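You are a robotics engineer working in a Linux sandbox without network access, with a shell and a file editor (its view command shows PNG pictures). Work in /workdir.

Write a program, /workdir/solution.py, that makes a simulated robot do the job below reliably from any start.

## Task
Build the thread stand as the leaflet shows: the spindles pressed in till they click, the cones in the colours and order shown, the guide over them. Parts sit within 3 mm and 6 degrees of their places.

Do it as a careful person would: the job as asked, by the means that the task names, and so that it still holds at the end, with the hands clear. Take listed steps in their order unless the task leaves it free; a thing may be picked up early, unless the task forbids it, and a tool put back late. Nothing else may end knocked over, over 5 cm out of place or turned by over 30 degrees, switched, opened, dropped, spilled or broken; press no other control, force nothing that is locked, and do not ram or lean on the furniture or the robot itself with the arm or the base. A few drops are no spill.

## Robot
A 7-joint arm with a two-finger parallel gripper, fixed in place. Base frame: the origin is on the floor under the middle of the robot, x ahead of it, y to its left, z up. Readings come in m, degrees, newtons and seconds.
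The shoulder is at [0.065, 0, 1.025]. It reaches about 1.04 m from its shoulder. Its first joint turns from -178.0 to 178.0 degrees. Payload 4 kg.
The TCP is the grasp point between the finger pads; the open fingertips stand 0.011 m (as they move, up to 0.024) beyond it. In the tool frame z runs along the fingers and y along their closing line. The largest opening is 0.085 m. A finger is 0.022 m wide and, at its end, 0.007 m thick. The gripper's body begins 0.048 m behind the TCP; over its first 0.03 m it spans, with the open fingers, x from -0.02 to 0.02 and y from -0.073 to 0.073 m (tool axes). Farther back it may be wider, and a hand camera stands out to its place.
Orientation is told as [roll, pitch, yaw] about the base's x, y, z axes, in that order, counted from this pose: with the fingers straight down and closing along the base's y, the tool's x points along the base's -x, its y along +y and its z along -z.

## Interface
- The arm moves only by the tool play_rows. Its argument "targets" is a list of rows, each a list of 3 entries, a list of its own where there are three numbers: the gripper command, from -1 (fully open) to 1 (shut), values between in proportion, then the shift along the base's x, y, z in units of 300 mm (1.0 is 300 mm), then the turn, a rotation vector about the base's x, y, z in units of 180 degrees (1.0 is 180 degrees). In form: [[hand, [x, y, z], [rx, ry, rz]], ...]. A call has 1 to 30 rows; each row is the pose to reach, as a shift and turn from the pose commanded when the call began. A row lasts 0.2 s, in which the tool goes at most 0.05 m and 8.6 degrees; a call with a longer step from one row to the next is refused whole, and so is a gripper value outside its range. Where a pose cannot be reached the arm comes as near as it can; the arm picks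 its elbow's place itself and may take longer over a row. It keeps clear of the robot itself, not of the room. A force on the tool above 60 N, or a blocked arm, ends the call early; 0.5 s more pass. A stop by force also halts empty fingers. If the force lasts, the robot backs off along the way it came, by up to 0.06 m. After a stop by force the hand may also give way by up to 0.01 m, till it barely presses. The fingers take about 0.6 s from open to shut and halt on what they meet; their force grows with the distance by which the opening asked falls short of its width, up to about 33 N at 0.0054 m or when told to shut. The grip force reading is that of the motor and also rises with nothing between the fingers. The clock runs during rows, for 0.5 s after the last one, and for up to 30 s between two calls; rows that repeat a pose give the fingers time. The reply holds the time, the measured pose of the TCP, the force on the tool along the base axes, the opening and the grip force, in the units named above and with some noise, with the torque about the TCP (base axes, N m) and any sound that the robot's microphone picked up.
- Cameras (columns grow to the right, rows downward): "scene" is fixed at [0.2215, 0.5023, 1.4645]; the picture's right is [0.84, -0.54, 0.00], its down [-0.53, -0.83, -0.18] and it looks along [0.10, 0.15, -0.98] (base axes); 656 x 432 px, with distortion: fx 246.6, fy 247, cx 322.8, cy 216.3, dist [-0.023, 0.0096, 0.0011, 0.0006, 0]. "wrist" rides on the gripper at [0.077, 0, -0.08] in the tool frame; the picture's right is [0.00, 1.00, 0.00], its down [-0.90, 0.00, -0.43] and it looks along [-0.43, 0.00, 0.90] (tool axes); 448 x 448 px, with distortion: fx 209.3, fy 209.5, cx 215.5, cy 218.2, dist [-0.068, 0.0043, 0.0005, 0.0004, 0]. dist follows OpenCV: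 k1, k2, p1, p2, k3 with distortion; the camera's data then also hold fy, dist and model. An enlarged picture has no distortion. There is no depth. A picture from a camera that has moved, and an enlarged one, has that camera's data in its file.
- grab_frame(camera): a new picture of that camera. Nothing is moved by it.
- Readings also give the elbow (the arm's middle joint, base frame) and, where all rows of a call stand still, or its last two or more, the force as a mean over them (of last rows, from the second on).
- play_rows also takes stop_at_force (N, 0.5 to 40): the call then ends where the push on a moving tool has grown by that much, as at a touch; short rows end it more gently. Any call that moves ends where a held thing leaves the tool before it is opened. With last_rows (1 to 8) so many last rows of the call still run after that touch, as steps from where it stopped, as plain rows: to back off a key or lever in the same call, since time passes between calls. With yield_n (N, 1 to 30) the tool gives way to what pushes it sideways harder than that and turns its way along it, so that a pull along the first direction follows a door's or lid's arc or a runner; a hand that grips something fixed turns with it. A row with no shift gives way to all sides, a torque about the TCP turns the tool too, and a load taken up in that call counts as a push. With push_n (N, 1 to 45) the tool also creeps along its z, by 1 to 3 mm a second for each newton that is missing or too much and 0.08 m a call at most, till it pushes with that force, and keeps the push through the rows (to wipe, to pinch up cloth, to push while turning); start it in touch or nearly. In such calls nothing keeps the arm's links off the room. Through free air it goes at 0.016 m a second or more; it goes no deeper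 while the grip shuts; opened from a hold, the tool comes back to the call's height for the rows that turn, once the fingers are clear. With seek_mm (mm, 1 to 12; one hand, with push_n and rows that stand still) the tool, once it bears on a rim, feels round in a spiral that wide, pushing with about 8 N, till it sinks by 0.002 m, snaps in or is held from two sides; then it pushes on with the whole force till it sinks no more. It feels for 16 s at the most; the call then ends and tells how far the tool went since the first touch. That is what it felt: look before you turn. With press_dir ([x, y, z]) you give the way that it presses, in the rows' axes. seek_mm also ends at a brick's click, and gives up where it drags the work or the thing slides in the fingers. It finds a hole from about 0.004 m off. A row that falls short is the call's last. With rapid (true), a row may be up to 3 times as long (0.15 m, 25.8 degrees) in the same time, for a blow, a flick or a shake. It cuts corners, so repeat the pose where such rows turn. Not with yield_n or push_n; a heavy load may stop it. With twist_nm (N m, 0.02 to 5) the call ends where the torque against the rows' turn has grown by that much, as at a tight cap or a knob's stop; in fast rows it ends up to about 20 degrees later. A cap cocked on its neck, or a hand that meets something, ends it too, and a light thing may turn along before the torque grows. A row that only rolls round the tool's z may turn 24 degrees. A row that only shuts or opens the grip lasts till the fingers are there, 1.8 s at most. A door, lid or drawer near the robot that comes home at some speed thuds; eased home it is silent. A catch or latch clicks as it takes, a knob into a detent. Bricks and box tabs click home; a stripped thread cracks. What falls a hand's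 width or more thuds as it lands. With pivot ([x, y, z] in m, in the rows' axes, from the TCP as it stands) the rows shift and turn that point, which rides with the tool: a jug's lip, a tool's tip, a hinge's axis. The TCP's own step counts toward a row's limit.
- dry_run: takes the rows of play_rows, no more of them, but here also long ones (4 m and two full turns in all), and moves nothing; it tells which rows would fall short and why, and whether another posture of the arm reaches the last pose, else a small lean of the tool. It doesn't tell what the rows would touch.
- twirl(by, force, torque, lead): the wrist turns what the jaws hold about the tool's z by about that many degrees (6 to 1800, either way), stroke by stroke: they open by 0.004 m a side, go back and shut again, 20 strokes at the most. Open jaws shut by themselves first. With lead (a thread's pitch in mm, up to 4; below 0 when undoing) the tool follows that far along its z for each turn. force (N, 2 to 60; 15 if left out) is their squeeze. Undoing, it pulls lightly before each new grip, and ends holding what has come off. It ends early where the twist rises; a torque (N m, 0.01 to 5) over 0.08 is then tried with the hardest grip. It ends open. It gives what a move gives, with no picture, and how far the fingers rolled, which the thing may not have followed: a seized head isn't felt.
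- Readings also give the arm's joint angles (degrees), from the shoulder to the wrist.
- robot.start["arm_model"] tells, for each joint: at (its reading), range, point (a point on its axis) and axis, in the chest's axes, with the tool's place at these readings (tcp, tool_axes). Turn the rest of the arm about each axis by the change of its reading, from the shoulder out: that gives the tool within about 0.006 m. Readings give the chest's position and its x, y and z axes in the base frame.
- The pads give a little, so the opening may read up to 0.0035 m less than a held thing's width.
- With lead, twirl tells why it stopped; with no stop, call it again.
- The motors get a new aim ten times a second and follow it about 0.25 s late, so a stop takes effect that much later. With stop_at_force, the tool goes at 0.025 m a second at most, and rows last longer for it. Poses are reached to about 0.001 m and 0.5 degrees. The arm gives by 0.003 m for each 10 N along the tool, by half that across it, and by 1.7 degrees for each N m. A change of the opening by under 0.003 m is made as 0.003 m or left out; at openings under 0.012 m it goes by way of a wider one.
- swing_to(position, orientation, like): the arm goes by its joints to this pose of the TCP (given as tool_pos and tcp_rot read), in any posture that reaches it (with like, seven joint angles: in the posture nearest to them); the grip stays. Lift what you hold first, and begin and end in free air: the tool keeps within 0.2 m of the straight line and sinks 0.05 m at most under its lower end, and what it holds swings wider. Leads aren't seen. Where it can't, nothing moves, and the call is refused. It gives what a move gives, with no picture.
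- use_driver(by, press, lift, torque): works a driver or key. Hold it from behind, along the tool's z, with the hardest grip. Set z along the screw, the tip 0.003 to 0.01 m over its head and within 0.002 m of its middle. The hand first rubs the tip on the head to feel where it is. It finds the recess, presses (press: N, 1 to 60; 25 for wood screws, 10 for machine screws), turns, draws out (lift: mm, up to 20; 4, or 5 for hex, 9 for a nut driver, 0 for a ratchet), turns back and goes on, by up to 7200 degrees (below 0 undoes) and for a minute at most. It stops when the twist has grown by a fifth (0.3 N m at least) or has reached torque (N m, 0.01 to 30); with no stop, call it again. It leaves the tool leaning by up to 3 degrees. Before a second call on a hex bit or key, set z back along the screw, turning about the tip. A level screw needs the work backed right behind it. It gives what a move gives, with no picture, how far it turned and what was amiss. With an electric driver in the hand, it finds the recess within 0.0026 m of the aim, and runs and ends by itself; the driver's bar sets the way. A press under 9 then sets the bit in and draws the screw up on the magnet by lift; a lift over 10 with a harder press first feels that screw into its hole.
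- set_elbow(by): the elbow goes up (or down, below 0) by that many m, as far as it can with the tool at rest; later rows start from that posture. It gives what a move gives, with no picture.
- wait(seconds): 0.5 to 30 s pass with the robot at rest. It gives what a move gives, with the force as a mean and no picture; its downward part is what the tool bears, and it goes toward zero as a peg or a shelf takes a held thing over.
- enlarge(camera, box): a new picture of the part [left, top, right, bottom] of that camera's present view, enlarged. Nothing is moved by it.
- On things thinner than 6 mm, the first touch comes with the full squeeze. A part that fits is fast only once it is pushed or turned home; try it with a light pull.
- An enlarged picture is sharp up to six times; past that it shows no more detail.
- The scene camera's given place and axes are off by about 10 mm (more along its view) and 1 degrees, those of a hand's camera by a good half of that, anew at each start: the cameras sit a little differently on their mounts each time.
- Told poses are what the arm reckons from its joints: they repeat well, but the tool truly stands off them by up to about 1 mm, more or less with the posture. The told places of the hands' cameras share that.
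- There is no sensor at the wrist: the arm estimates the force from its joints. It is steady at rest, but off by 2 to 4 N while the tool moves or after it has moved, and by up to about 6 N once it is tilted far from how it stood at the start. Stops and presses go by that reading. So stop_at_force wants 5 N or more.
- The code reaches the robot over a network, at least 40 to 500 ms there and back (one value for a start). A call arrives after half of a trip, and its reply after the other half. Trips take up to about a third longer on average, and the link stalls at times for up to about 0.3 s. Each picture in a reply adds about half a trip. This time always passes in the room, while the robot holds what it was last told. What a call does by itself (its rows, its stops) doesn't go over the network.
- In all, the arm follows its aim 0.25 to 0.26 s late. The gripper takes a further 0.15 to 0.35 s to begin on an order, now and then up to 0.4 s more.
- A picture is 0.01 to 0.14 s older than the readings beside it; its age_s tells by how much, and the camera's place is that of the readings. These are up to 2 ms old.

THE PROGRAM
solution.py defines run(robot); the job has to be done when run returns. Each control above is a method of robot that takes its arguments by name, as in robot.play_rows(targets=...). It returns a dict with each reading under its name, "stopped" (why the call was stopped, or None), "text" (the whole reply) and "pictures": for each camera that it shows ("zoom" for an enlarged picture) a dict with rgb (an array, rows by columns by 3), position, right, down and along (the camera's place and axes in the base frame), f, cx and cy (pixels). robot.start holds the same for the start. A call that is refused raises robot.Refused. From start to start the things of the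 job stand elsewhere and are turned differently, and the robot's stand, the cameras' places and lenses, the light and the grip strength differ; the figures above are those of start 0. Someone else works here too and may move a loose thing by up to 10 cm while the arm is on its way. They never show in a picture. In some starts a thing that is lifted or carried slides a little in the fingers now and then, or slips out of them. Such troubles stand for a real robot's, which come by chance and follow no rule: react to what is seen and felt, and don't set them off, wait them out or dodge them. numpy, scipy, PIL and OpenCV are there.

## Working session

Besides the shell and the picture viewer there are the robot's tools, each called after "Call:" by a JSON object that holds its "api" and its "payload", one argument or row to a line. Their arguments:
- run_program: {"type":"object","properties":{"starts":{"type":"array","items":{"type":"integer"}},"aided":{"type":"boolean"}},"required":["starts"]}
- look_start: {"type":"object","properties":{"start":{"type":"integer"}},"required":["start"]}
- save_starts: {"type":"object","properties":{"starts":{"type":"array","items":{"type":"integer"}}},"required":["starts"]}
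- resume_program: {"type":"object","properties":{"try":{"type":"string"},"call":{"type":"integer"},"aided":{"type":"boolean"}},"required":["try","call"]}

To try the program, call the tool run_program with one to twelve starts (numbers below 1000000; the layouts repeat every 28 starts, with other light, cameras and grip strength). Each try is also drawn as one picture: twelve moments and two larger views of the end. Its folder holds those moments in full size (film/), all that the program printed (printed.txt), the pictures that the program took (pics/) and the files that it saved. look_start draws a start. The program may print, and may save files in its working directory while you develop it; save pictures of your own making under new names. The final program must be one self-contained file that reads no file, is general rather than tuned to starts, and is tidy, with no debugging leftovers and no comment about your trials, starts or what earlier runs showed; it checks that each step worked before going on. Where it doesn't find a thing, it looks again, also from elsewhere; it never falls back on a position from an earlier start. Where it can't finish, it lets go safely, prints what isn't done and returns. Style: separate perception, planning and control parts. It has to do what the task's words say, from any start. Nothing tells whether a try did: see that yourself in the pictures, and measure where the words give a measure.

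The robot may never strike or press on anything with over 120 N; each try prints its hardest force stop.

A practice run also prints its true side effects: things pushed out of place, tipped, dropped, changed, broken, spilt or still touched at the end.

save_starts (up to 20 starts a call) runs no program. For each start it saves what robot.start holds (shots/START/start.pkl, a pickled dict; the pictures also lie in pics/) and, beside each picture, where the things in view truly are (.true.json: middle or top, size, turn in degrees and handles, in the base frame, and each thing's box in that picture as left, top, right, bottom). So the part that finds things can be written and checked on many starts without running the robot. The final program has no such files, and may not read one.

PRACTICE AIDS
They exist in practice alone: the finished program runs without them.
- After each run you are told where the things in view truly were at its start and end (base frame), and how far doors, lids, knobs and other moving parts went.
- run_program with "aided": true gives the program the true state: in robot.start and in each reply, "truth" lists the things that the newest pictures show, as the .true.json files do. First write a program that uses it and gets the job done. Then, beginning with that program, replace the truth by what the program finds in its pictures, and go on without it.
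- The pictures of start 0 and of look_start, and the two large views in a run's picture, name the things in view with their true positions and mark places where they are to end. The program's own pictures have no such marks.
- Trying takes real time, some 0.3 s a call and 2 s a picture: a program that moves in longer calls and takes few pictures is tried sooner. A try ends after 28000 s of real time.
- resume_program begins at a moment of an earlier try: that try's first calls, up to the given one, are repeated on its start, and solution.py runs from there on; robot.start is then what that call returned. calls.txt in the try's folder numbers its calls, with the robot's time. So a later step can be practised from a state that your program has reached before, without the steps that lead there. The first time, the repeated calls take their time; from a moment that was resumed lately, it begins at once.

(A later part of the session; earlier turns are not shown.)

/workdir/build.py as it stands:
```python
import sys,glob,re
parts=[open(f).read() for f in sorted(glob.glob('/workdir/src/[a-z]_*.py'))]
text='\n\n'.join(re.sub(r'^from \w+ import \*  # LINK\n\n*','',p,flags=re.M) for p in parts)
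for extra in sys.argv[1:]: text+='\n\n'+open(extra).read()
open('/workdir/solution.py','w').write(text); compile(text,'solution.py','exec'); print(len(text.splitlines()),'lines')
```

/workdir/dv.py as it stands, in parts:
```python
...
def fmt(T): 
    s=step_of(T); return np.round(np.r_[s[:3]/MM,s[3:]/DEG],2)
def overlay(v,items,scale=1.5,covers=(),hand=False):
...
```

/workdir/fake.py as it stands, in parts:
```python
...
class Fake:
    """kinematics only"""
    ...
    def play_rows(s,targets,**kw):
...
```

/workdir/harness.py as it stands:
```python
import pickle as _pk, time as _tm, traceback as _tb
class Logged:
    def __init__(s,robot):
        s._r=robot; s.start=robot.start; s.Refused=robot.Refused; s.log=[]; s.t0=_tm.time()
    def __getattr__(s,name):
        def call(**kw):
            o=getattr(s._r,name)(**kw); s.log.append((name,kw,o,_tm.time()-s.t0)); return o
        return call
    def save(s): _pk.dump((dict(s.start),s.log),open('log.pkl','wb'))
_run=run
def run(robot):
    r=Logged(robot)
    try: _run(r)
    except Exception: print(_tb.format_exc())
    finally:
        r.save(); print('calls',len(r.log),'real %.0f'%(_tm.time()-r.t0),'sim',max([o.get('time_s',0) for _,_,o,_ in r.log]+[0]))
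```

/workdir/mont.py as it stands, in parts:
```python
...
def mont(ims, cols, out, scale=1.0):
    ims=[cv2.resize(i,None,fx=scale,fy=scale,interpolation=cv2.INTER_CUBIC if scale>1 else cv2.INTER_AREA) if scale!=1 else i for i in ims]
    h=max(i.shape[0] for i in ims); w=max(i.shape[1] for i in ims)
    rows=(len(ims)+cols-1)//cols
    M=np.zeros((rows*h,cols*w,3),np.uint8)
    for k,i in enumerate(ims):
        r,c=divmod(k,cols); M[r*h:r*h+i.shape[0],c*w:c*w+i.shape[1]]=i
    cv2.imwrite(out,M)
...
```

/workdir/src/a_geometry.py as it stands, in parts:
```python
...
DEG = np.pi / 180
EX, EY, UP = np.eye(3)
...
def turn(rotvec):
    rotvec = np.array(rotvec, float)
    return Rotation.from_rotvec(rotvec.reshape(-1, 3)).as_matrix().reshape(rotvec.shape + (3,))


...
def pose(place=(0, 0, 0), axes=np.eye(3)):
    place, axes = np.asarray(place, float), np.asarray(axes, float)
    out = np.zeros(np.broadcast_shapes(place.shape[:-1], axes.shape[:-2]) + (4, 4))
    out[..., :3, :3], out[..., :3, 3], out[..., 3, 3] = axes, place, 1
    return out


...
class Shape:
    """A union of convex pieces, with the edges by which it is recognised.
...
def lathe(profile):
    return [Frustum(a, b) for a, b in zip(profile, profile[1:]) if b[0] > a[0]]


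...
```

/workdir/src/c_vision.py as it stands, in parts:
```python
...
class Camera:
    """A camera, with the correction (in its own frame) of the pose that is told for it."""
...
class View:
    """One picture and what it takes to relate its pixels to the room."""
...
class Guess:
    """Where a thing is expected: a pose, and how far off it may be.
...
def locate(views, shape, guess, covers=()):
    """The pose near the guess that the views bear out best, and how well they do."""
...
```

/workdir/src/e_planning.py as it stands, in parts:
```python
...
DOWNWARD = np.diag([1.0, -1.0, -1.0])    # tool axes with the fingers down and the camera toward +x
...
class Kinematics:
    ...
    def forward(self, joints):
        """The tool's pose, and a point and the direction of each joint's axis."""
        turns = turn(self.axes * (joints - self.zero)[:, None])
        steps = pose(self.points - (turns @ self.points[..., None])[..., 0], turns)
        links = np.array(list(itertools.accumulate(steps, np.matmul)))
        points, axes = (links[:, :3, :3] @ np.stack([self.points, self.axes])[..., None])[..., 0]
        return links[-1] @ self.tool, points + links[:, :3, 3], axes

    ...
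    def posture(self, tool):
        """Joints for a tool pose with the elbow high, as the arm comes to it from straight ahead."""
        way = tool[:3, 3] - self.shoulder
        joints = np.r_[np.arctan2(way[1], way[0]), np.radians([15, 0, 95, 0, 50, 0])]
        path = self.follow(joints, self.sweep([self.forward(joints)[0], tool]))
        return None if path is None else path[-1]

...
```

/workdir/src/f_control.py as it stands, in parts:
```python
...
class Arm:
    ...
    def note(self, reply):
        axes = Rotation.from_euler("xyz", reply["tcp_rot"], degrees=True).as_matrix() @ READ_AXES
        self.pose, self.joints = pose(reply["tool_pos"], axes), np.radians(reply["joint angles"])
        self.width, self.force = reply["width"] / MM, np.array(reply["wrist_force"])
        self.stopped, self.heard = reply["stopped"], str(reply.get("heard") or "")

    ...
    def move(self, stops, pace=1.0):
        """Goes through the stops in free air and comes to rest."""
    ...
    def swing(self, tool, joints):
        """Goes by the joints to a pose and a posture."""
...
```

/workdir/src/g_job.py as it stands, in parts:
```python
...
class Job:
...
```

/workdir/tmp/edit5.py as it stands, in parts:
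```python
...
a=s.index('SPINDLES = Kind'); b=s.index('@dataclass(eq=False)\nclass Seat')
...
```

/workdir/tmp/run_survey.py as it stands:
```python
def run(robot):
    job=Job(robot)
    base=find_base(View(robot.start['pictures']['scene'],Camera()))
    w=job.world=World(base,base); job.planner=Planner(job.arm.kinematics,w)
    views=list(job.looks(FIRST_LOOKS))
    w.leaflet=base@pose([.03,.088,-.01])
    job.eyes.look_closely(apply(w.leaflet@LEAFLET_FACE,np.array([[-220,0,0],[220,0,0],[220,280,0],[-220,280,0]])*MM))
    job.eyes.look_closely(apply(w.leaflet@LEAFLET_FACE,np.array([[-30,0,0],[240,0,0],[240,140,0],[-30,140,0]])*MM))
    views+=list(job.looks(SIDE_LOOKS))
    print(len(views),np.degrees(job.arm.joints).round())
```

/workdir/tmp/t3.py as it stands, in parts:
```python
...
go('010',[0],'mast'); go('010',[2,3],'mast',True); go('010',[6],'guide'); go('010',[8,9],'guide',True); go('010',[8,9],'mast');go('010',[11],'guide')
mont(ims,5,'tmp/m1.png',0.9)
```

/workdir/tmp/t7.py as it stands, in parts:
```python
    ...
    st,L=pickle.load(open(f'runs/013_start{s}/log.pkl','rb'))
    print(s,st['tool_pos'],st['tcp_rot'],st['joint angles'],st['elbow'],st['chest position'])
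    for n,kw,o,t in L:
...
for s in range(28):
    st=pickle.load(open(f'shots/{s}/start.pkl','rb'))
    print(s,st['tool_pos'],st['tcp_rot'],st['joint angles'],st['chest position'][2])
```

View /workdir/runs/013_start7/film.png

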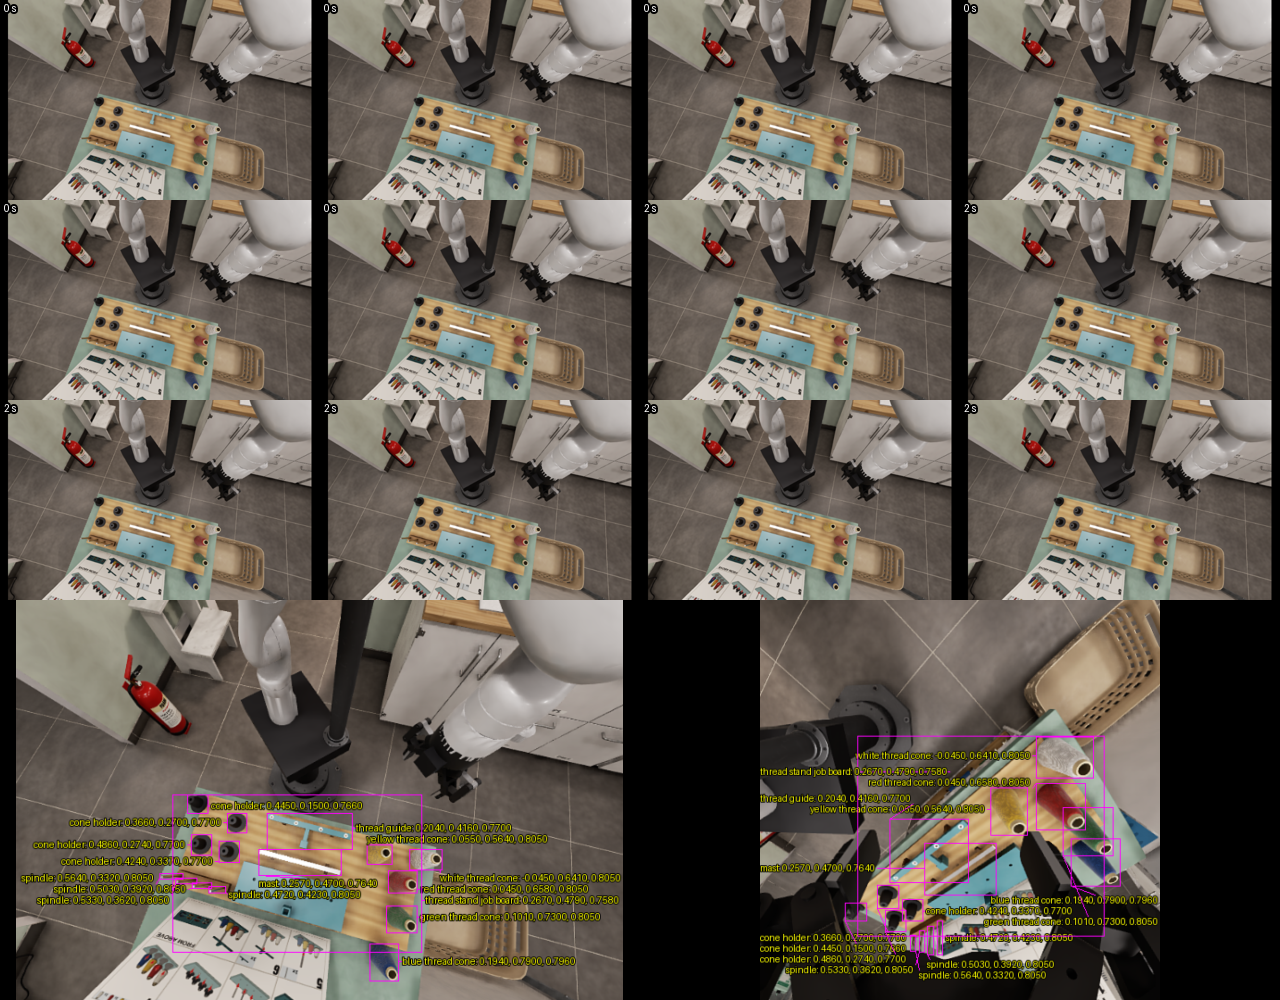

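```bash
cd /workdir && cat mont.py; cat > tmp/t8.py <<'E'
from dv import *
ims=[]
for s in range(28):
    st=pickle.load(open(f'shots/{s}/start.pkl','rb'))
    p=st['pictures']['scene']
    print(s,np.round(p['position'],3),np.round(p['right'],2),np.round(p['along'],2),p['rgb'].shape,round(p['f']))
    im=cv2.resize(p['rgb'][...,::-1],(400,264)); cv2.putText(im,str(s),(5,20),0,.7,(0,255,255),2); ims.append(im)
cv2.imwrite('tmp/m1.png',np.vstack([np.hstack(ims[i:i+4]) for i in range(0,28,4)]))
E
./py tmp/t8.py
```

```text
import sys, cv2, numpy as np
def mont(ims, cols, out, scale=1.0):
    ims=[cv2.resize(i,None,fx=scale,fy=scale,interpolation=cv2.INTER_CUBIC if scale>1 else cv2.INTER_AREA) if scale!=1 else i for i in ims]
    h=max(i.shape[0] for i in ims); w=max(i.shape[1] for i in ims)
    rows=(len(ims)+cols-1)//cols
    M=np.zeros((rows*h,cols*w,3),np.uint8)
    for k,i in enumerate(ims):
        r,c=divmod(k,cols); M[r*h:r*h+i.shape[0],c*w:c*w+i.shape[1]]=i
    cv2.imwrite(out,M)
if __name__=='__main__':
    out,cols,scale=sys.argv[1],int(sys.argv[2]),float(sys.argv[3])
    ims=[]
    for f in sys.argv[4:]:
        i=cv2.imread(f); cv2.putText(i,f[-32:],(3,14),0,0.45,(0,255,255),1); ims.append(i)
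    mont(ims,cols,out,scale)
0 [0.22 0.5  1.46] [ 0.84 -0.54  0.  ] [ 0.1   0.15 -0.98] (432, 656, 3) 247
1 [0.05 0.65 1.47] [-0.96 -0.28  0.  ] [ 0.1  -0.33 -0.94] (432, 656, 3) 278
2 [0.23 0.5  1.47] [-0.46 -0.89  0.  ] [ 0.35 -0.18 -0.92] (432, 656, 3) 225
3 [0.39 0.64 1.31] [-0.69  0.72  0.  ] [-0.43 -0.41 -0.8 ] (432, 656, 3) 258
4 [0.06 0.5  1.31] [ 0.48 -0.88  0.  ] [ 0.51  0.28 -0.81] (432, 656, 3) 225
5 [0.4  0.64 1.47] [-0.99  0.14  0.  ] [-0.07 -0.51 -0.86] (432, 656, 3) 286
6 [0.06 0.65 1.31] [-0.47 -0.88  0.  ] [ 0.35 -0.18 -0.92] (432, 656, 3) 320
7 [0.22 0.5  1.47] [-0.86  0.5   0.  ] [-0.12 -0.21 -0.97] (432, 656, 3) 252
8 [0.39 0.5  1.47] [-0.53  0.84  0.  ] [-0.39 -0.25 -0.88] (432, 656, 3) 254
9 [0.22 0.5  1.46] [-0.09 -1.    0.  ] [ 0.18 -0.02 -0.98] (432, 656, 3) 283
10 [0.4  0.65 1.47] [-0.36  0.93  0.  ] [-0.35 -0.14 -0.93] (432, 656, 3) 285
11 [0.4  0.64 1.31] [-0.8   0.59  0.  ] [-0.3  -0.41 -0.86] (432, 656, 3) 331
12 [0.22 0.5  1.3 ] [-0.76  0.65  0.  ] [-0.17 -0.2  -0.97] (432, 656, 3) 282
13 [0.05 0.65 1.46] [ 0.28 -0.96  0.  ] [ 0.16  0.05 -0.99] (432, 656, 3) 270
14 [0.39 0.5  1.47] [-0.33  0.94  0.  ] [-0.37 -0.13 -0.92] (432, 656, 3) 271
15 [0.4  0.5  1.46] [0.19 0.98 0.  ] [-0.08  0.02 -1.  ] (432, 656, 3) 334
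16 [0.06 0.5  1.3 ] [ 0.31 -0.95  0.  ] [ 0.37  0.12 -0.92] (432, 656, 3) 225
17 [0.06 0.65 1.47] [ 0.07 -1.    0.  ] [ 0.55  0.04 -0.83] (432, 656, 3) 225
18 [0.23 0.5  1.47] [ 0.45 -0.89  0.  ] [ 0.34  0.17 -0.93] (432, 656, 3) 263
19 [0.06 0.5  1.47] [ 0.63 -0.78  0.  ] [ 0.32  0.26 -0.91] (432, 656, 3) 278
20 [0.06 0.5  1.31] [ 0.4  -0.92  0.  ] [ 0.55  0.24 -0.8 ] (432, 656, 3) 225
21 [0.06 0.5  1.47] [ 0.08 -1.    0.  ] [ 0.58  0.05 -0.81] (432, 656, 3) 232
22 [ 0.23 -0.49  1.47] [ 0.62 -0.79  0.  ] [ 0.5   0.39 -0.77] (432, 656, 3) 319
23 [0.22 0.65 1.47] [-0.78  0.63  0.  ] [-0.25 -0.31 -0.92] (432, 656, 3) 323
24 [0.22 0.64 1.47] [-0.98 -0.21  0.  ] [ 0.1  -0.47 -0.88] (432, 656, 3) 225
25 [0.06 0.65 1.47] [-0.03 -1.    0.  ] [ 0.42 -0.01 -0.91] (432, 656, 3) 270
26 [0.4  0.5  1.46] [-0.49  0.87  0.  ] [-0.22 -0.12 -0.97] (432, 656, 3) 258
27 [0.22 0.65 1.3 ] [-0.68 -0.73  0.  ] [ 0.2  -0.18 -0.96] (432, 656, 3) 225
```

View /workdir/tmp/m1.png

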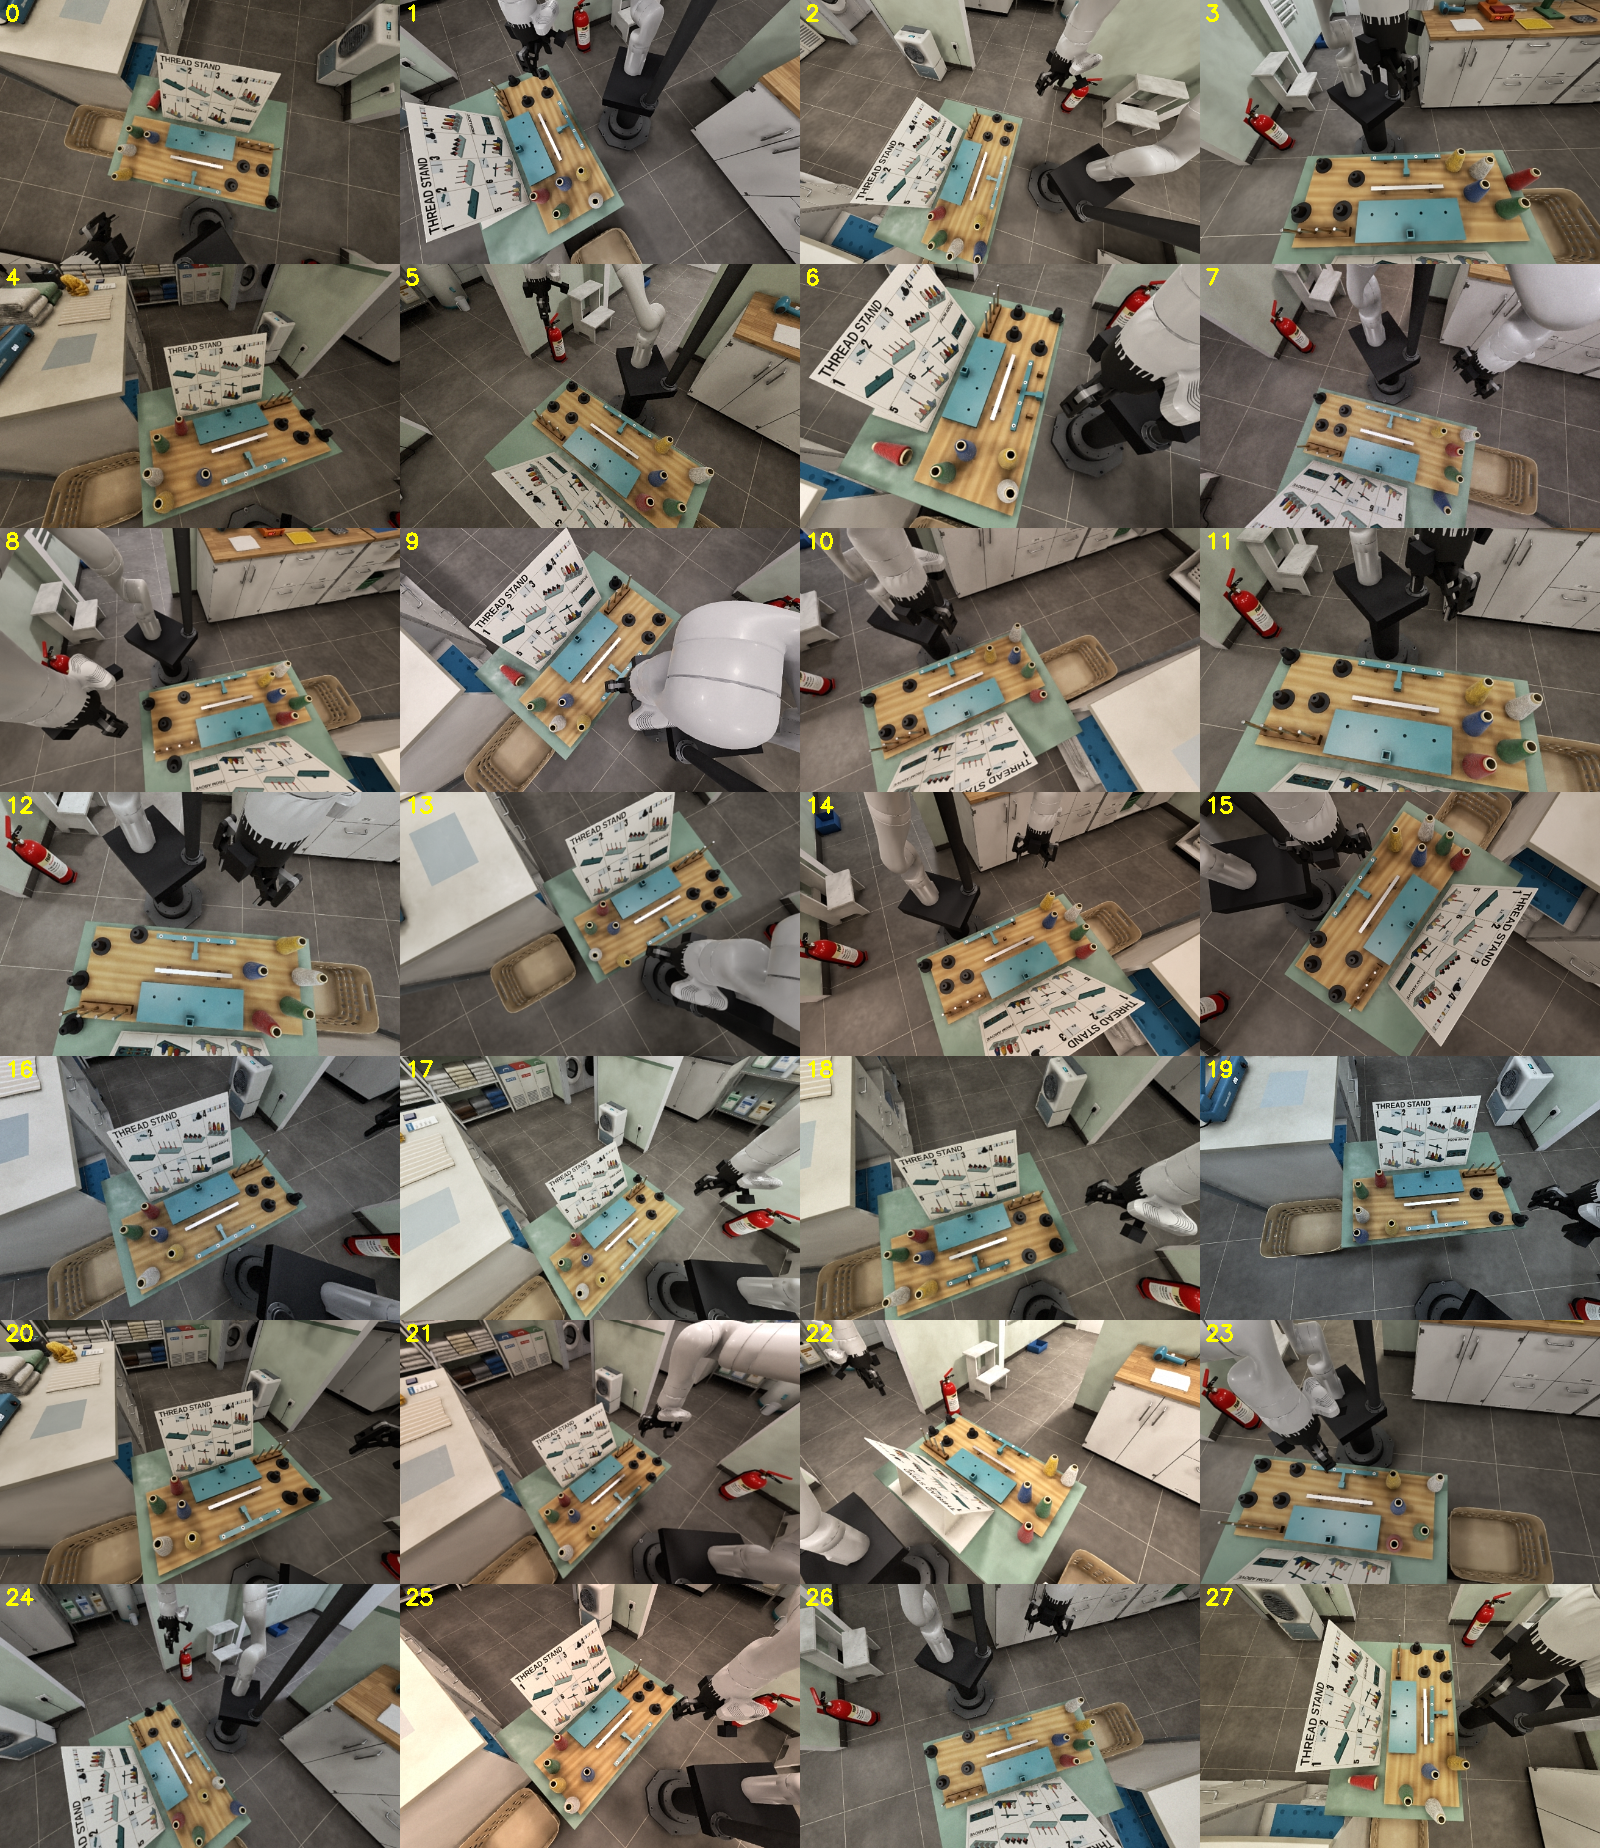

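```bash
cd /workdir && cat > tmp/t8.py <<'E'
from dv import *
ims=[]
pole=Shape(lathe([(692,22),(1700,22)]),outlined=lathe([(760,22),(1200,22)]))
for s in (1,7,8,14,24,5):
    st=pickle.load(open(f'shots/{s}/start.pkl','rb'))
    v=View(st['pictures']['scene'],Camera())
    T=pose([-.07,.13,0])
    T,b=locate([v],pole,Guess(T,(30,30,.1,.1,.1,.1),np.array([-.07,.13,1])))
    print(s,fmt(T),b)
    ims.append(overlay(v,[(pole,T)],1))
mont(ims,2,'tmp/m1.png')
E
./py tmp/t8.py
```

```text
1 [-88.27 135.14   0.     0.01   0.03  -0.  ] 0.582022965631729
7 [-80.94 154.01   0.     0.03   0.03   0.  ] 0.45852403511587153
8 [-58.44 156.77   0.    -0.02  -0.01  -0.  ] 0.8089222331529756
14 [-67.06 176.25   0.     0.02   0.01  -0.  ] 0.6746253654133203
24 [-72.17 131.37   0.    -0.03  -0.04  -0.  ] 0.6646814003053222
5 [-79.99 136.72   0.     0.01   0.01   0.  ] 0.7841545837311421
```

View /workdir/tmp/m1.png

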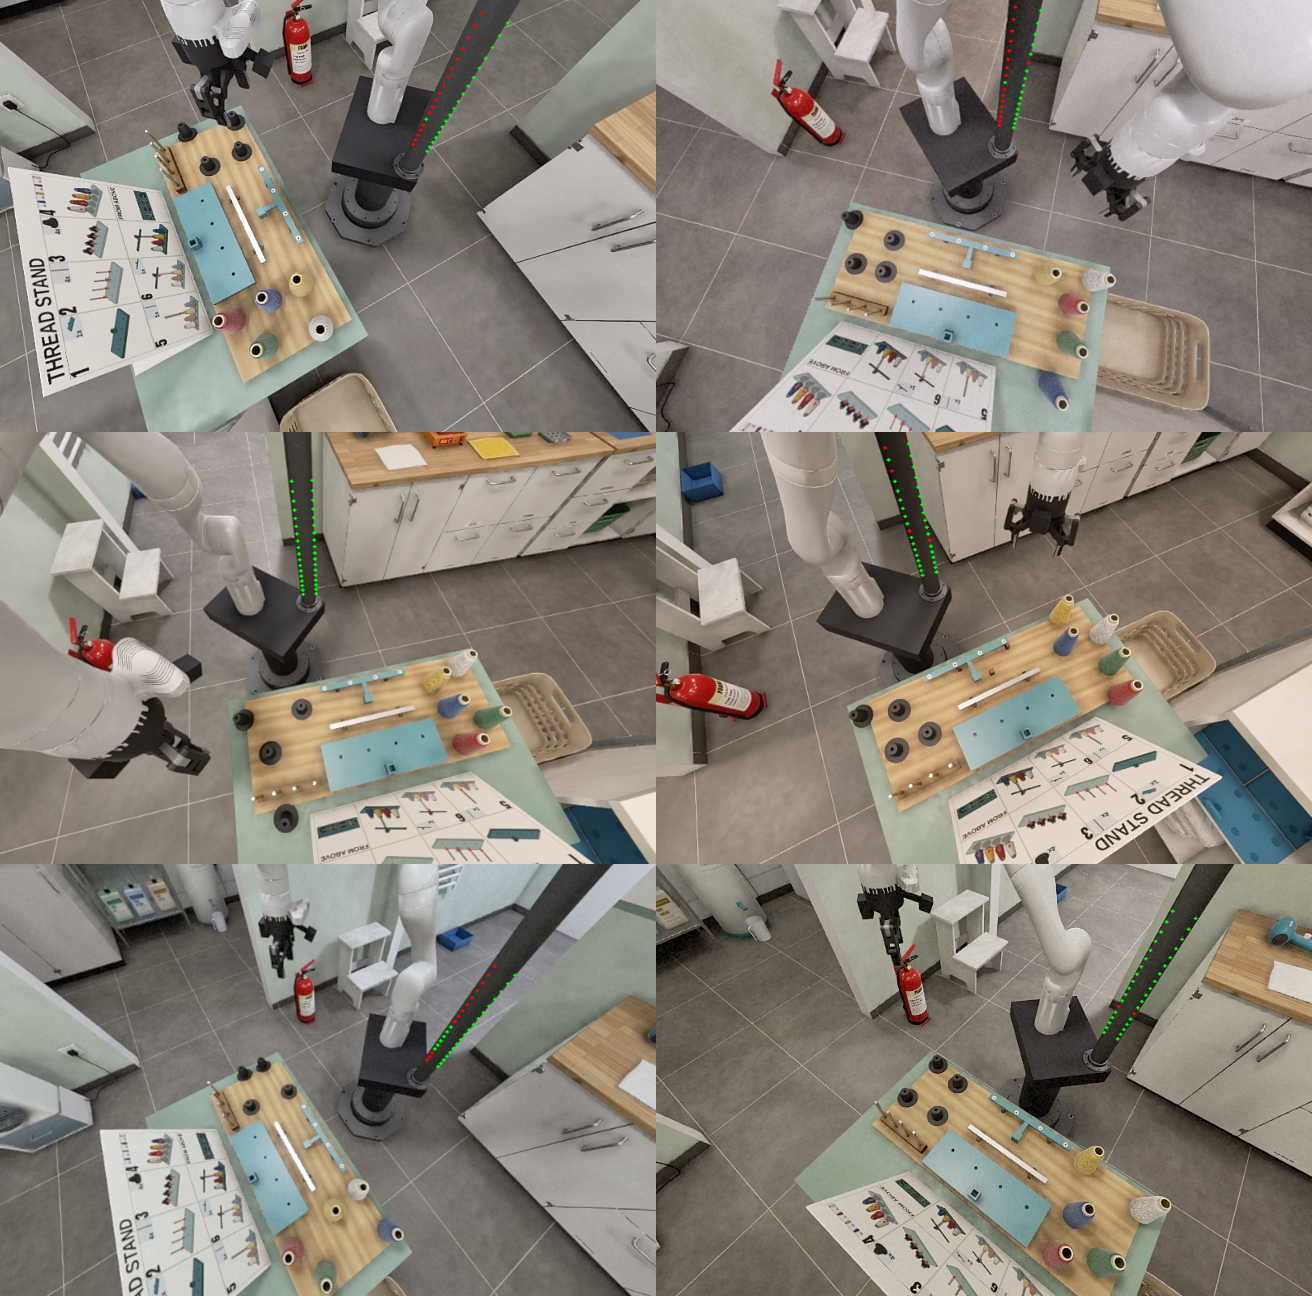

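```bash
cd /workdir && cat > tmp/t9.py <<'E'
from dv import *
from g_job import *
from fake import Fake
import glob
for f in sorted(glob.glob('runs/01[23]_*/log.pkl')):
    st,L=pickle.load(open(f,'rb'))
    F=Fake(st); print(f)
    for n,kw,o,t in L:
        if n=='play_rows':
            F.qs=[]; t0=F.t; r=F.play_rows(**kw)
            e=np.array(o['elbow']); dmin=[]
            for q in F.qs:
                P=F.K.forward(q)[1]; seg=np.vstack([P[1]+(P[3]-P[1])*np.linspace(0,1,15)[:,None],P[3]+(P[5]-P[3])*np.linspace(0,1,15)[:,None]])
                dmin.append(np.linalg.norm(seg[:,:2]-(-.07,.145),axis=1).min())
            d=np.array(o['joint angles'])-r['joint angles']
            if np.abs(d).max()>3 or min(dmin)<.14: print('  ',np.round(o['joint angles']),np.round(d),e,'pole min %.3f end %.3f'%(min(dmin),dmin[-1]),o['stopped'],[l for l in o['text'].split('\n') if 'reach' in l or 'elbow' in l[5:]])
            F.q=np.radians(o['joint angles'])
E
./py tmp/t9.py
```

```text
runs/012_start0/log.pkl
   [70. 12. -4. 85.  4. 66. -5.] [-13.   0. -16.  -0.   5.   0.  -4.] [0.1  0.08 1.44] pole min 0.122 end 0.158 None []
   [ 81.   2.  -8. 105.  40.  47. -28.] [-1.  0. -1. -0. -0.  0.  0.] [0.07 0.01 1.45] pole min 0.136 end 0.136 None []
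   [ 69.  39. -36.  63.  26.  73.  53.] [ -6.   2. -14.  -0.  10.   2.  -6.] [0.16 0.24 1.35] pole min 0.137 end 0.169 None []
runs/012_start18/log.pkl
   [ 99.  12.  11.  93.  35.  48. -25.] [-1. -0. -1. -0.  0.  0. -0.] [0.05 0.09 1.44] pole min 0.122 end 0.122 None []
   [86. 43. -7. 50. 10. 72. 41.] [ 0. -0.  1.  0. -0. -0.  0.] [0.08 0.28 1.33] pole min 0.123 end 0.146 None []
runs/012_start22/log.pkl
   [ 51.  50.  56.  67. -14.  81. -54.] [ 1.  1.  3.  0. -2.  0.  2.] [0.27 0.25 1.29] pole min 0.195 end 0.198 None []
runs/012_start6/log.pkl
   [116.   8.  37. 109.  41.  36. -47.] [ 9.  0. 11.  0. -3. -1.  3.] [0.04 0.06 1.44] pole min 0.134 end 0.134 None []
   [ 73.  34. -12.  73.  11.  58.  47.] [-11.   1. -20.  -1.  15.   1. -10.] [0.13 0.22 1.37] pole min 0.118 end 0.148 None []
runs/013_start1/log.pkl
   [ 96.   3.  19. 108.  41.  38. -43.] [ 6. -0.  6.  1. -0. -1.  0.] [0.06 0.03 1.45] pole min 0.156 end 0.156 None []
runs/013_start10/log.pkl
   [69.  8. 11. 94. -3. 61. 13.] [-3. -0. -4.  0.  1. -0. -1.] [0.09 0.05 1.44] pole min 0.177 end 0.179 None []
   [ 73.  39. -18.  60.  17.  79.  42.] [-3.  1. -5. -0.  3.  1. -2.] [0.14 0.25 1.35] pole min 0.152 end 0.167 None []
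runs/013_start11/log.pkl
   [116.   6.  38. 106.  38.  39. -43.] [ 7.  0.  8.  0. -2. -1.  1.] [0.04 0.05 1.44] pole min 0.137 end 0.137 None []
   [ 73.  33. -11.  71.   9.  61.  48.] [-13.   1. -22.  -0.  15.   0. -10.] [0.13 0.22 1.38] pole min 0.118 end 0.146 None []
runs/013_start14/log.pkl
   [ 64.  11. -14.  88.   8.  64. -10.] [-16.   1. -20.  -0.   5.   0.  -5.] [0.1  0.07 1.44] pole min 0.121 end 0.162 None []
   [ 75.   2. -17. 107.  43.  48. -34.] [-1.  0. -1. -0. -0.  0.  0.] [0.07 0.01 1.45] pole min 0.129 end 0.129 None []
   [ 71.  38. -32.  65.  24.  70.  52.] [-0.  0. -1. -0.  1.  0. -0.] [0.15 0.24 1.36] pole min 0.130 end 0.175 None []
runs/013_start2/log.pkl
runs/013_start27/log.pkl
   [77.  9. 14. 94. -2. 61.  8.] [-3.  0. -4. -0.  1.  0. -1.] [0.08 0.06 1.44] pole min 0.166 end 0.168 None []
   [ 93.   0.   5. 114.  49.  44. -57.] [-1.  0. -1. -0. -0.  0.  1.] [0.07 0.   1.45] pole min 0.137 end 0.137 None []
   [ 80.  42. -11.  54.  13.  81.  42.] [-1.  0. -3. -0.  2.  0. -1.] [0.11 0.28 1.34] pole min 0.137 end 0.156 None []
   [ 16.  14.  -9. 125. -53.  45.  68.] [ -9.   1. -11.  -0.   2.  -2.  -3.] [0.16 0.02 1.43] pole min 0.190 end 0.200 None []
runs/013_start3/log.pkl
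   [ 90.  10.   8.  97.  34.  43. -20.] [-13.  -0. -15.  -0.   4.   1.  -3.] [0.06 0.07 1.44] pole min 0.129 end 0.129 None []
   [ 77.  40. -18.  57.  17.  69.  40.] [-4.  1. -8.  0.  6.  0. -3.] [0.13 0.26 1.35] pole min 0.142 end 0.158 None []
runs/013_start4/log.pkl
runs/013_start5/log.pkl
   [175. -30.  90.  95.  37.  70. -17.] [ 60. -51.  10.   1.  68.   3. -57.] [ 0.26 -0.01  1.39] pole min 0.072 end 0.072 None ['out of reach, approached as far as the arm can: row 22 (row 22: joint 1 at its end (1 is at the shoulder); short by 0.009 m and 2.0 degrees)']
runs/013_start7/log.pkl
   [ 94.  24. -14.  81.   6.  76.  72.] [ 17.  11. -28.  -4.   9.  10.  65.] [0.05 0.17 1.41] pole min 0.120 end 0.166 stopped in row 3: the arm was blocked (arm near the robot's body); the commanded pose is now the measured one []
runs/013_start8/log.pkl
   [ 84.   7. -11. 102.  45.  49. -37.] [-8.  0. -9. -0.  2.  1. -2.] [0.07 0.05 1.44] pole min 0.125 end 0.125 None []
   [ 75.  44. -33.  56.  27.  75.  51.] [-2.  1. -5. -0.  4.  1. -2.] [0.14 0.28 1.33] pole min 0.130 end 0.166 None []
runs/013_start9/log.pkl
```

```bash
cd /workdir && cat > tmp/run_x.py <<'E'
def run(robot):
    job=Job(robot); a=job.arm
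    def show(tag,o): print(tag,[l for l in o['text'].split('\n') if not l.startswith(('chest','wrist_','grip','width','tcp_rot'))])
    rows=[[-1,[0,0,z/300],[0,0,0]] for z in (14,45,77,92,92)]
    show('dry',robot.dry_run(targets=rows))
    show('dry long',robot.dry_run(targets=[[-1,[0,0,.4],[0,0,0]],[-1,[-.2,.6,.4],[0,0,-.4]],[-1,[-.2,.8,-.5],[0,0,-.4]]]))
    show('slow',robot.play_rows(targets=[[-1,[0,0,z/300],[0,0,0]] for z in range(10,101,10)]))
    o=robot.set_elbow(by=0.2); show('elbow',o); a.note(o); a.aim=a.pose
    T=pose([.3,.4,1.12],turn(UP*50*DEG)@DOWNWARD); q=a.kinematics.posture(T); print(np.degrees(q).round())
    a.swing(T,q); print(np.degrees(a.joints).round(),a.pose[:3,3],robot.log[-1][2]['time_s'])
    T=pose([-.08,.69,1.0],turn(UP*90*DEG)@DOWNWARD); a.move([T]); show('far',robot.log[-1][2])
    T=pose([-.05,.46,1.0],turn(UP*90*DEG)@DOWNWARD); a.move([T]); show('near',robot.log[-1][2])
    o=robot.set_elbow(by=0.2); show('elbow',o); a.note(o); a.aim=a.pose
    o=robot.set_elbow(by=-0.03); show('elbow',o); a.note(o); a.aim=a.pose
E
python3 build.py tmp/run_x.py harness.py
```

```text
1185 lines
```

Call:
{"api": "run_program", "payload": {
  "starts": [7,5],
  "aided": true
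}}

```text
start 7: the program ran to its end; ended at 11 s after 6 calls; force stops 0; side effects: none; picture: runs/014_start7/film.png
truly, at the start (base frame, m): cone holder middle [0.366, 0.27, 0.77], turned -148.0 degrees; white thread cone middle [-0.045, 0.641, 0.805], turned -134.0 degrees; cone holder middle [0.445, 0.15, 0.766], turned -150.0 degrees; red thread cone middle [0.045, 0.658, 0.805], turned 140.0 degrees; cone holder middle [0.424, 0.337, 0.77], turned -45.0 degrees; yellow thread cone middle [0.055, 0.564, 0.805], turned -45.0 degrees; cone holder middle [0.486, 0.274, 0.77], turned -45.0 degrees; blue thread cone middle [0.194, 0.79, 0.796], turned 98.0 degrees; mast middle [0.257, 0.47, 0.764], turned -131.0 degrees; thread guide middle [0.204, 0.416, 0.77], turned -45.0 degrees; spindle middle [0.472, 0.423, 0.805], turned -45.0 degrees; spindle middle [0.503, 0.392, 0.805], turned -45.0 degrees; spindle middle [0.533, 0.362, 0.805], turned -45.0 degrees; spindle middle [0.564, 0.332, 0.805], turned -45.0 degrees; green thread cone middle [0.101, 0.73, 0.805], turned -45.0 degrees; thread stand job board middle [0.267, 0.479, 0.758], turned -45.0 degrees
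truly, at the end (base frame, m): cone holder middle [0.366, 0.27, 0.77], turned -148.0 degrees; white thread cone middle [-0.045, 0.641, 0.805], turned -134.0 degrees; cone holder middle [0.445, 0.15, 0.766], turned -150.0 degrees; red thread cone middle [0.045, 0.658, 0.805], turned 140.0 degrees; cone holder middle [0.424, 0.337, 0.77], turned -45.0 degrees; yellow thread cone middle [0.055, 0.564, 0.805], turned -45.0 degrees; cone holder middle [0.486, 0.274, 0.77], turned -45.0 degrees; blue thread cone middle [0.194, 0.79, 0.796], turned 98.0 degrees; mast middle [0.257, 0.47, 0.764], turned -131.0 degrees; thread guide middle [0.204, 0.416, 0.77], turned -45.0 degrees; spindle middle [0.472, 0.423, 0.805], turned -45.0 degrees; spindle middle [0.503, 0.392, 0.805], turned -45.0 degrees; spindle middle [0.533, 0.362, 0.805], turned -45.0 degrees; spindle middle [0.564, 0.332, 0.805], turned -45.0 degrees; green thread cone middle [0.101, 0.73, 0.805], turned -45.0 degrees
dry ['every row is in reach']
dry long ['would fall short: row 2, 3 (row 2: joint 6 at its end (1 is at the shoulder); short by 0.054 m and 20.0 degrees; another posture of the arm reaches the last pose)']
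slow ['time_s: 1.7', 'tool_pos: [-0.0491, 0.4569, 1.0448]', 'joint angles: [94.2, 23.3, -13.9, 78.0, 5.6, 79.4, 71.9]', 'elbow: [0.0528, 0.165, 1.4122]', "joints allow a turn about the tool's z of: [0.0, -150.0]", 'stops so far: 1', "stopped in row 5: the arm was blocked (arm near the robot's body); the commanded pose is now the measured one"]
elbow ['time_s: 2.6', 'tool_pos: [-0.049, 0.4568, 1.0443]', 'joint angles: [94.2, 23.4, -13.9, 78.0, 5.6, 79.3, 71.9]', 'elbow: [0.0528, 0.165, 1.4122]', 'out of reach, approached as far as the arm can: row 1', 'stops so far: 1']
[60. 21.  2. 67. -1. 92. -8.]
[61. 21.  3. 66. -1. 92. -7.] [0.3002 0.3997 1.12  ] 7.4
Traceback (most recent call last):
  File "solution.py", line 1182, in run
    try: _run(r)
         ~~~~^^^
  File "solution.py", line 1164, in run
    T=pose([-.08,.69,1.0],turn(UP*90*DEG)@DOWNWARD); a.move([T]); show('far',robot.log[-1][2])
                                                     ~~~~~~^^^^^
  File "solution.py", line 1045, in move
    raise Setback(f"the arm was held up ({self.stopped})")
<run_path>.Setback: the arm was held up (None)

calls 6 real 28 sim 11.4

start 5: the program ran to its end; ended at 20 s after 6 calls; force stops 0; side effects: none; picture: runs/014_start5/film.png
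truly, at the start (base frame, m): cone holder middle [0.394, 0.206, 0.77], turned 148.0 degrees; white thread cone middle [0.003, 0.611, 0.805], turned -117.0 degrees; cone holder middle [0.448, 0.13, 0.77], turned 105.0 degrees; red thread cone middle [0.228, 0.667, 0.805], turned -45.0 degrees; cone holder middle [0.459, 0.301, 0.77], turned -45.0 degrees; yellow thread cone middle [0.1, 0.487, 0.805], turned -20.0 degrees; cone holder middle [0.542, 0.233, 0.77], turned -36.0 degrees; blue thread cone middle [0.161, 0.6, 0.805], turned -45.0 degrees; mast middle [0.293, 0.434, 0.764], turned -131.0 degrees; thread guide middle [0.239, 0.381, 0.77], turned -45.0 degrees; spindle middle [0.508, 0.388, 0.805], turned -45.0 degrees; spindle middle [0.538, 0.357, 0.805], turned -45.0 degrees; spindle middle [0.568, 0.327, 0.805], turned -45.0 degrees; spindle middle [0.599, 0.297, 0.805], turned -45.0 degrees
truly, at the end (base frame, m): cone holder middle [0.394, 0.206, 0.77], turned 148.0 degrees; white thread cone middle [0.003, 0.611, 0.805], turned -117.0 degrees; cone holder middle [0.448, 0.13, 0.77], turned 105.0 degrees; red thread cone middle [0.228, 0.667, 0.805], turned -45.0 degrees; cone holder middle [0.459, 0.301, 0.77], turned -45.0 degrees; yellow thread cone middle [0.1, 0.487, 0.805], turned -20.0 degrees; cone holder middle [0.542, 0.233, 0.77], turned -36.0 degrees; blue thread cone middle [0.161, 0.6, 0.805], turned -45.0 degrees; mast middle [0.293, 0.434, 0.764], turned -131.0 degrees; thread guide middle [0.239, 0.381, 0.77], turned -45.0 degrees; spindle middle [0.508, 0.388, 0.805], turned -45.0 degrees; spindle middle [0.538, 0.357, 0.805], turned -45.0 degrees; spindle middle [0.568, 0.327, 0.805], turned -45.0 degrees; spindle middle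 [0.599, 0.297, 0.805], turned -45.0 degrees; green thread cone middle [0.136, 0.695, 0.805], turned -45.0 degrees
dry ['every row is in reach']
dry long ['every row is in reach']
slow ['time_s: 2.8', 'tool_pos: [0.5, 0.0167, 1.176]', 'joint angles: [141.1, -38.8, 86.4, 62.3, 43.0, 113.4, 144.6]', 'elbow: [0.269, -0.1539, 1.356]', "joints allow a turn about the tool's z of: [350.0, -30.0]"]
elbow ['time_s: 5.8', 'tool_pos: [0.5001, 0.0167, 1.1758]', 'joint angles: [161.9, -19.2, 152.2, 61.5, 9.0, 101.2, 173.4]', 'elbow: [0.194, -0.0258, 1.4231]', 'out of reach, approached as far as the arm can: row 1']
[60. 21.  2. 67. -1. 92. -8.]
[60. 21.  3. 67. -1. 92. -8.] [0.3001 0.4003 1.1198] 15.8
Traceback (most recent call last):
  File "solution.py", line 1182, in run
    try: _run(r)
         ~~~~^^^
  File "solution.py", line 1164, in run
    T=pose([-.08,.69,1.0],turn(UP*90*DEG)@DOWNWARD); a.move([T]); show('far',robot.log[-1][2])
                                                     ~~~~~~^^^^^
  File "solution.py", line 1045, in move
    raise Setback(f"the arm was held up ({self.stopped})")
<run_path>.Setback: the arm was held up (None)

calls 6 real 50 sim 19.6
```

```bash
cd /workdir && cat > tmp/t7.py <<'E'
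from dv import *
from g_job import *
for s in (5,7):
    st,L=pickle.load(open(f'runs/014_start{s}/log.pkl','rb'))
    print(L[-1][2]['text'])
print(st['arm_model'])
E
./py tmp/t7.py
```

```text
time_s: 19.6
tool_pos: [-0.0491, 0.6653, 1.0092]
tcp_rot: [0.0, 0.1, -93.3]
wrist_force: [1.0, -1.5, -1.4]
wrist_torque: [0.26, 0.19, -0.01]
width: 0.0853
grip_force: 0.0
joint angles: [99.2, 65.9, -6.1, 1.5, 6.1, 112.5, -12.6]
elbow: [0.004, 0.38, 1.1972]
out of reach, approached as far as the arm can: row 15 (row 15: joint 4 at its end (1 is at the shoulder); short by 0.022 m and 2.0 degrees)
joints allow a turn about the tool's z of: [160.0, -180.0]
chest position: [-0.0001, 0.0001, 1.0249]
chest axes: [[1.0, 0.0, 0.0], [0.0, 1.0, 0.0], [0.0, 0.0, 1.0]]
time_s: 11.4
tool_pos: [-0.049, 0.6656, 1.0091]
tcp_rot: [0.3, 0.2, -93.5]
wrist_force: [-1.1, -1.3, -0.6]
wrist_torque: [0.2, -0.06, -0.11]
width: 0.085
grip_force: 0.1
joint angles: [99.3, 65.8, -6.2, 1.8, 6.5, 112.3, -12.8]
elbow: [0.0038, 0.3789, 1.1981]
out of reach, approached as far as the arm can: row 15 (row 15: joint 4 at its end (1 is at the shoulder); short by 0.022 m and 2.0 degrees)
joints allow a turn about the tool's z of: [160.0, -180.0]
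chest position: [-0.0001, -0.0001, 1.0249]
chest axes: [[1.0, 0.0, 0.0], [0.0, 1.0, 0.0], [0.0, 0.0, 1.0]]
stops so far: 1
{'at': [94.52, 24.5, -13.2, 82.83, 5.66, 73.38, 71.81], 'range': [[-175.0, 175.0], [-126.0, 126.0], [-175.0, 175.0], [2.0, 145.0], [-175.0, 175.0], [-117.0, 117.0], [-175.0, 175.0]], 'point': [[0.06, 0.0, -0.1284], [0.0654, 0.0004, 0.0], [0.0648, 0.0879, 0.1914], [0.0519, 0.1731, 0.3835], [-0.0166, 0.3609, 0.3243], [-0.0484, 0.4573, 0.2939], [-0.0486, 0.4571, 0.1264]], 'axis': [[0.0, 0.0, 1.0], [-0.9969, -0.0788, 0.0], [0.0327, -0.4134, -0.91], [-0.9542, -0.2839, 0.0947], [0.2992, -0.91, 0.287], [-0.95, -0.3123, 0.0002], [-0.0001, 0.001, 1.0]], 'slides': [False, False, False, False, False, False, False], 'tcp': [-0.0486, 0.4569, -0.0156], 'tool_axes': [[-1.0, -0.0001, -0.0001], [-0.0001, 1.0, -0.001], [0.0001, -0.001, -1.0]]}
```

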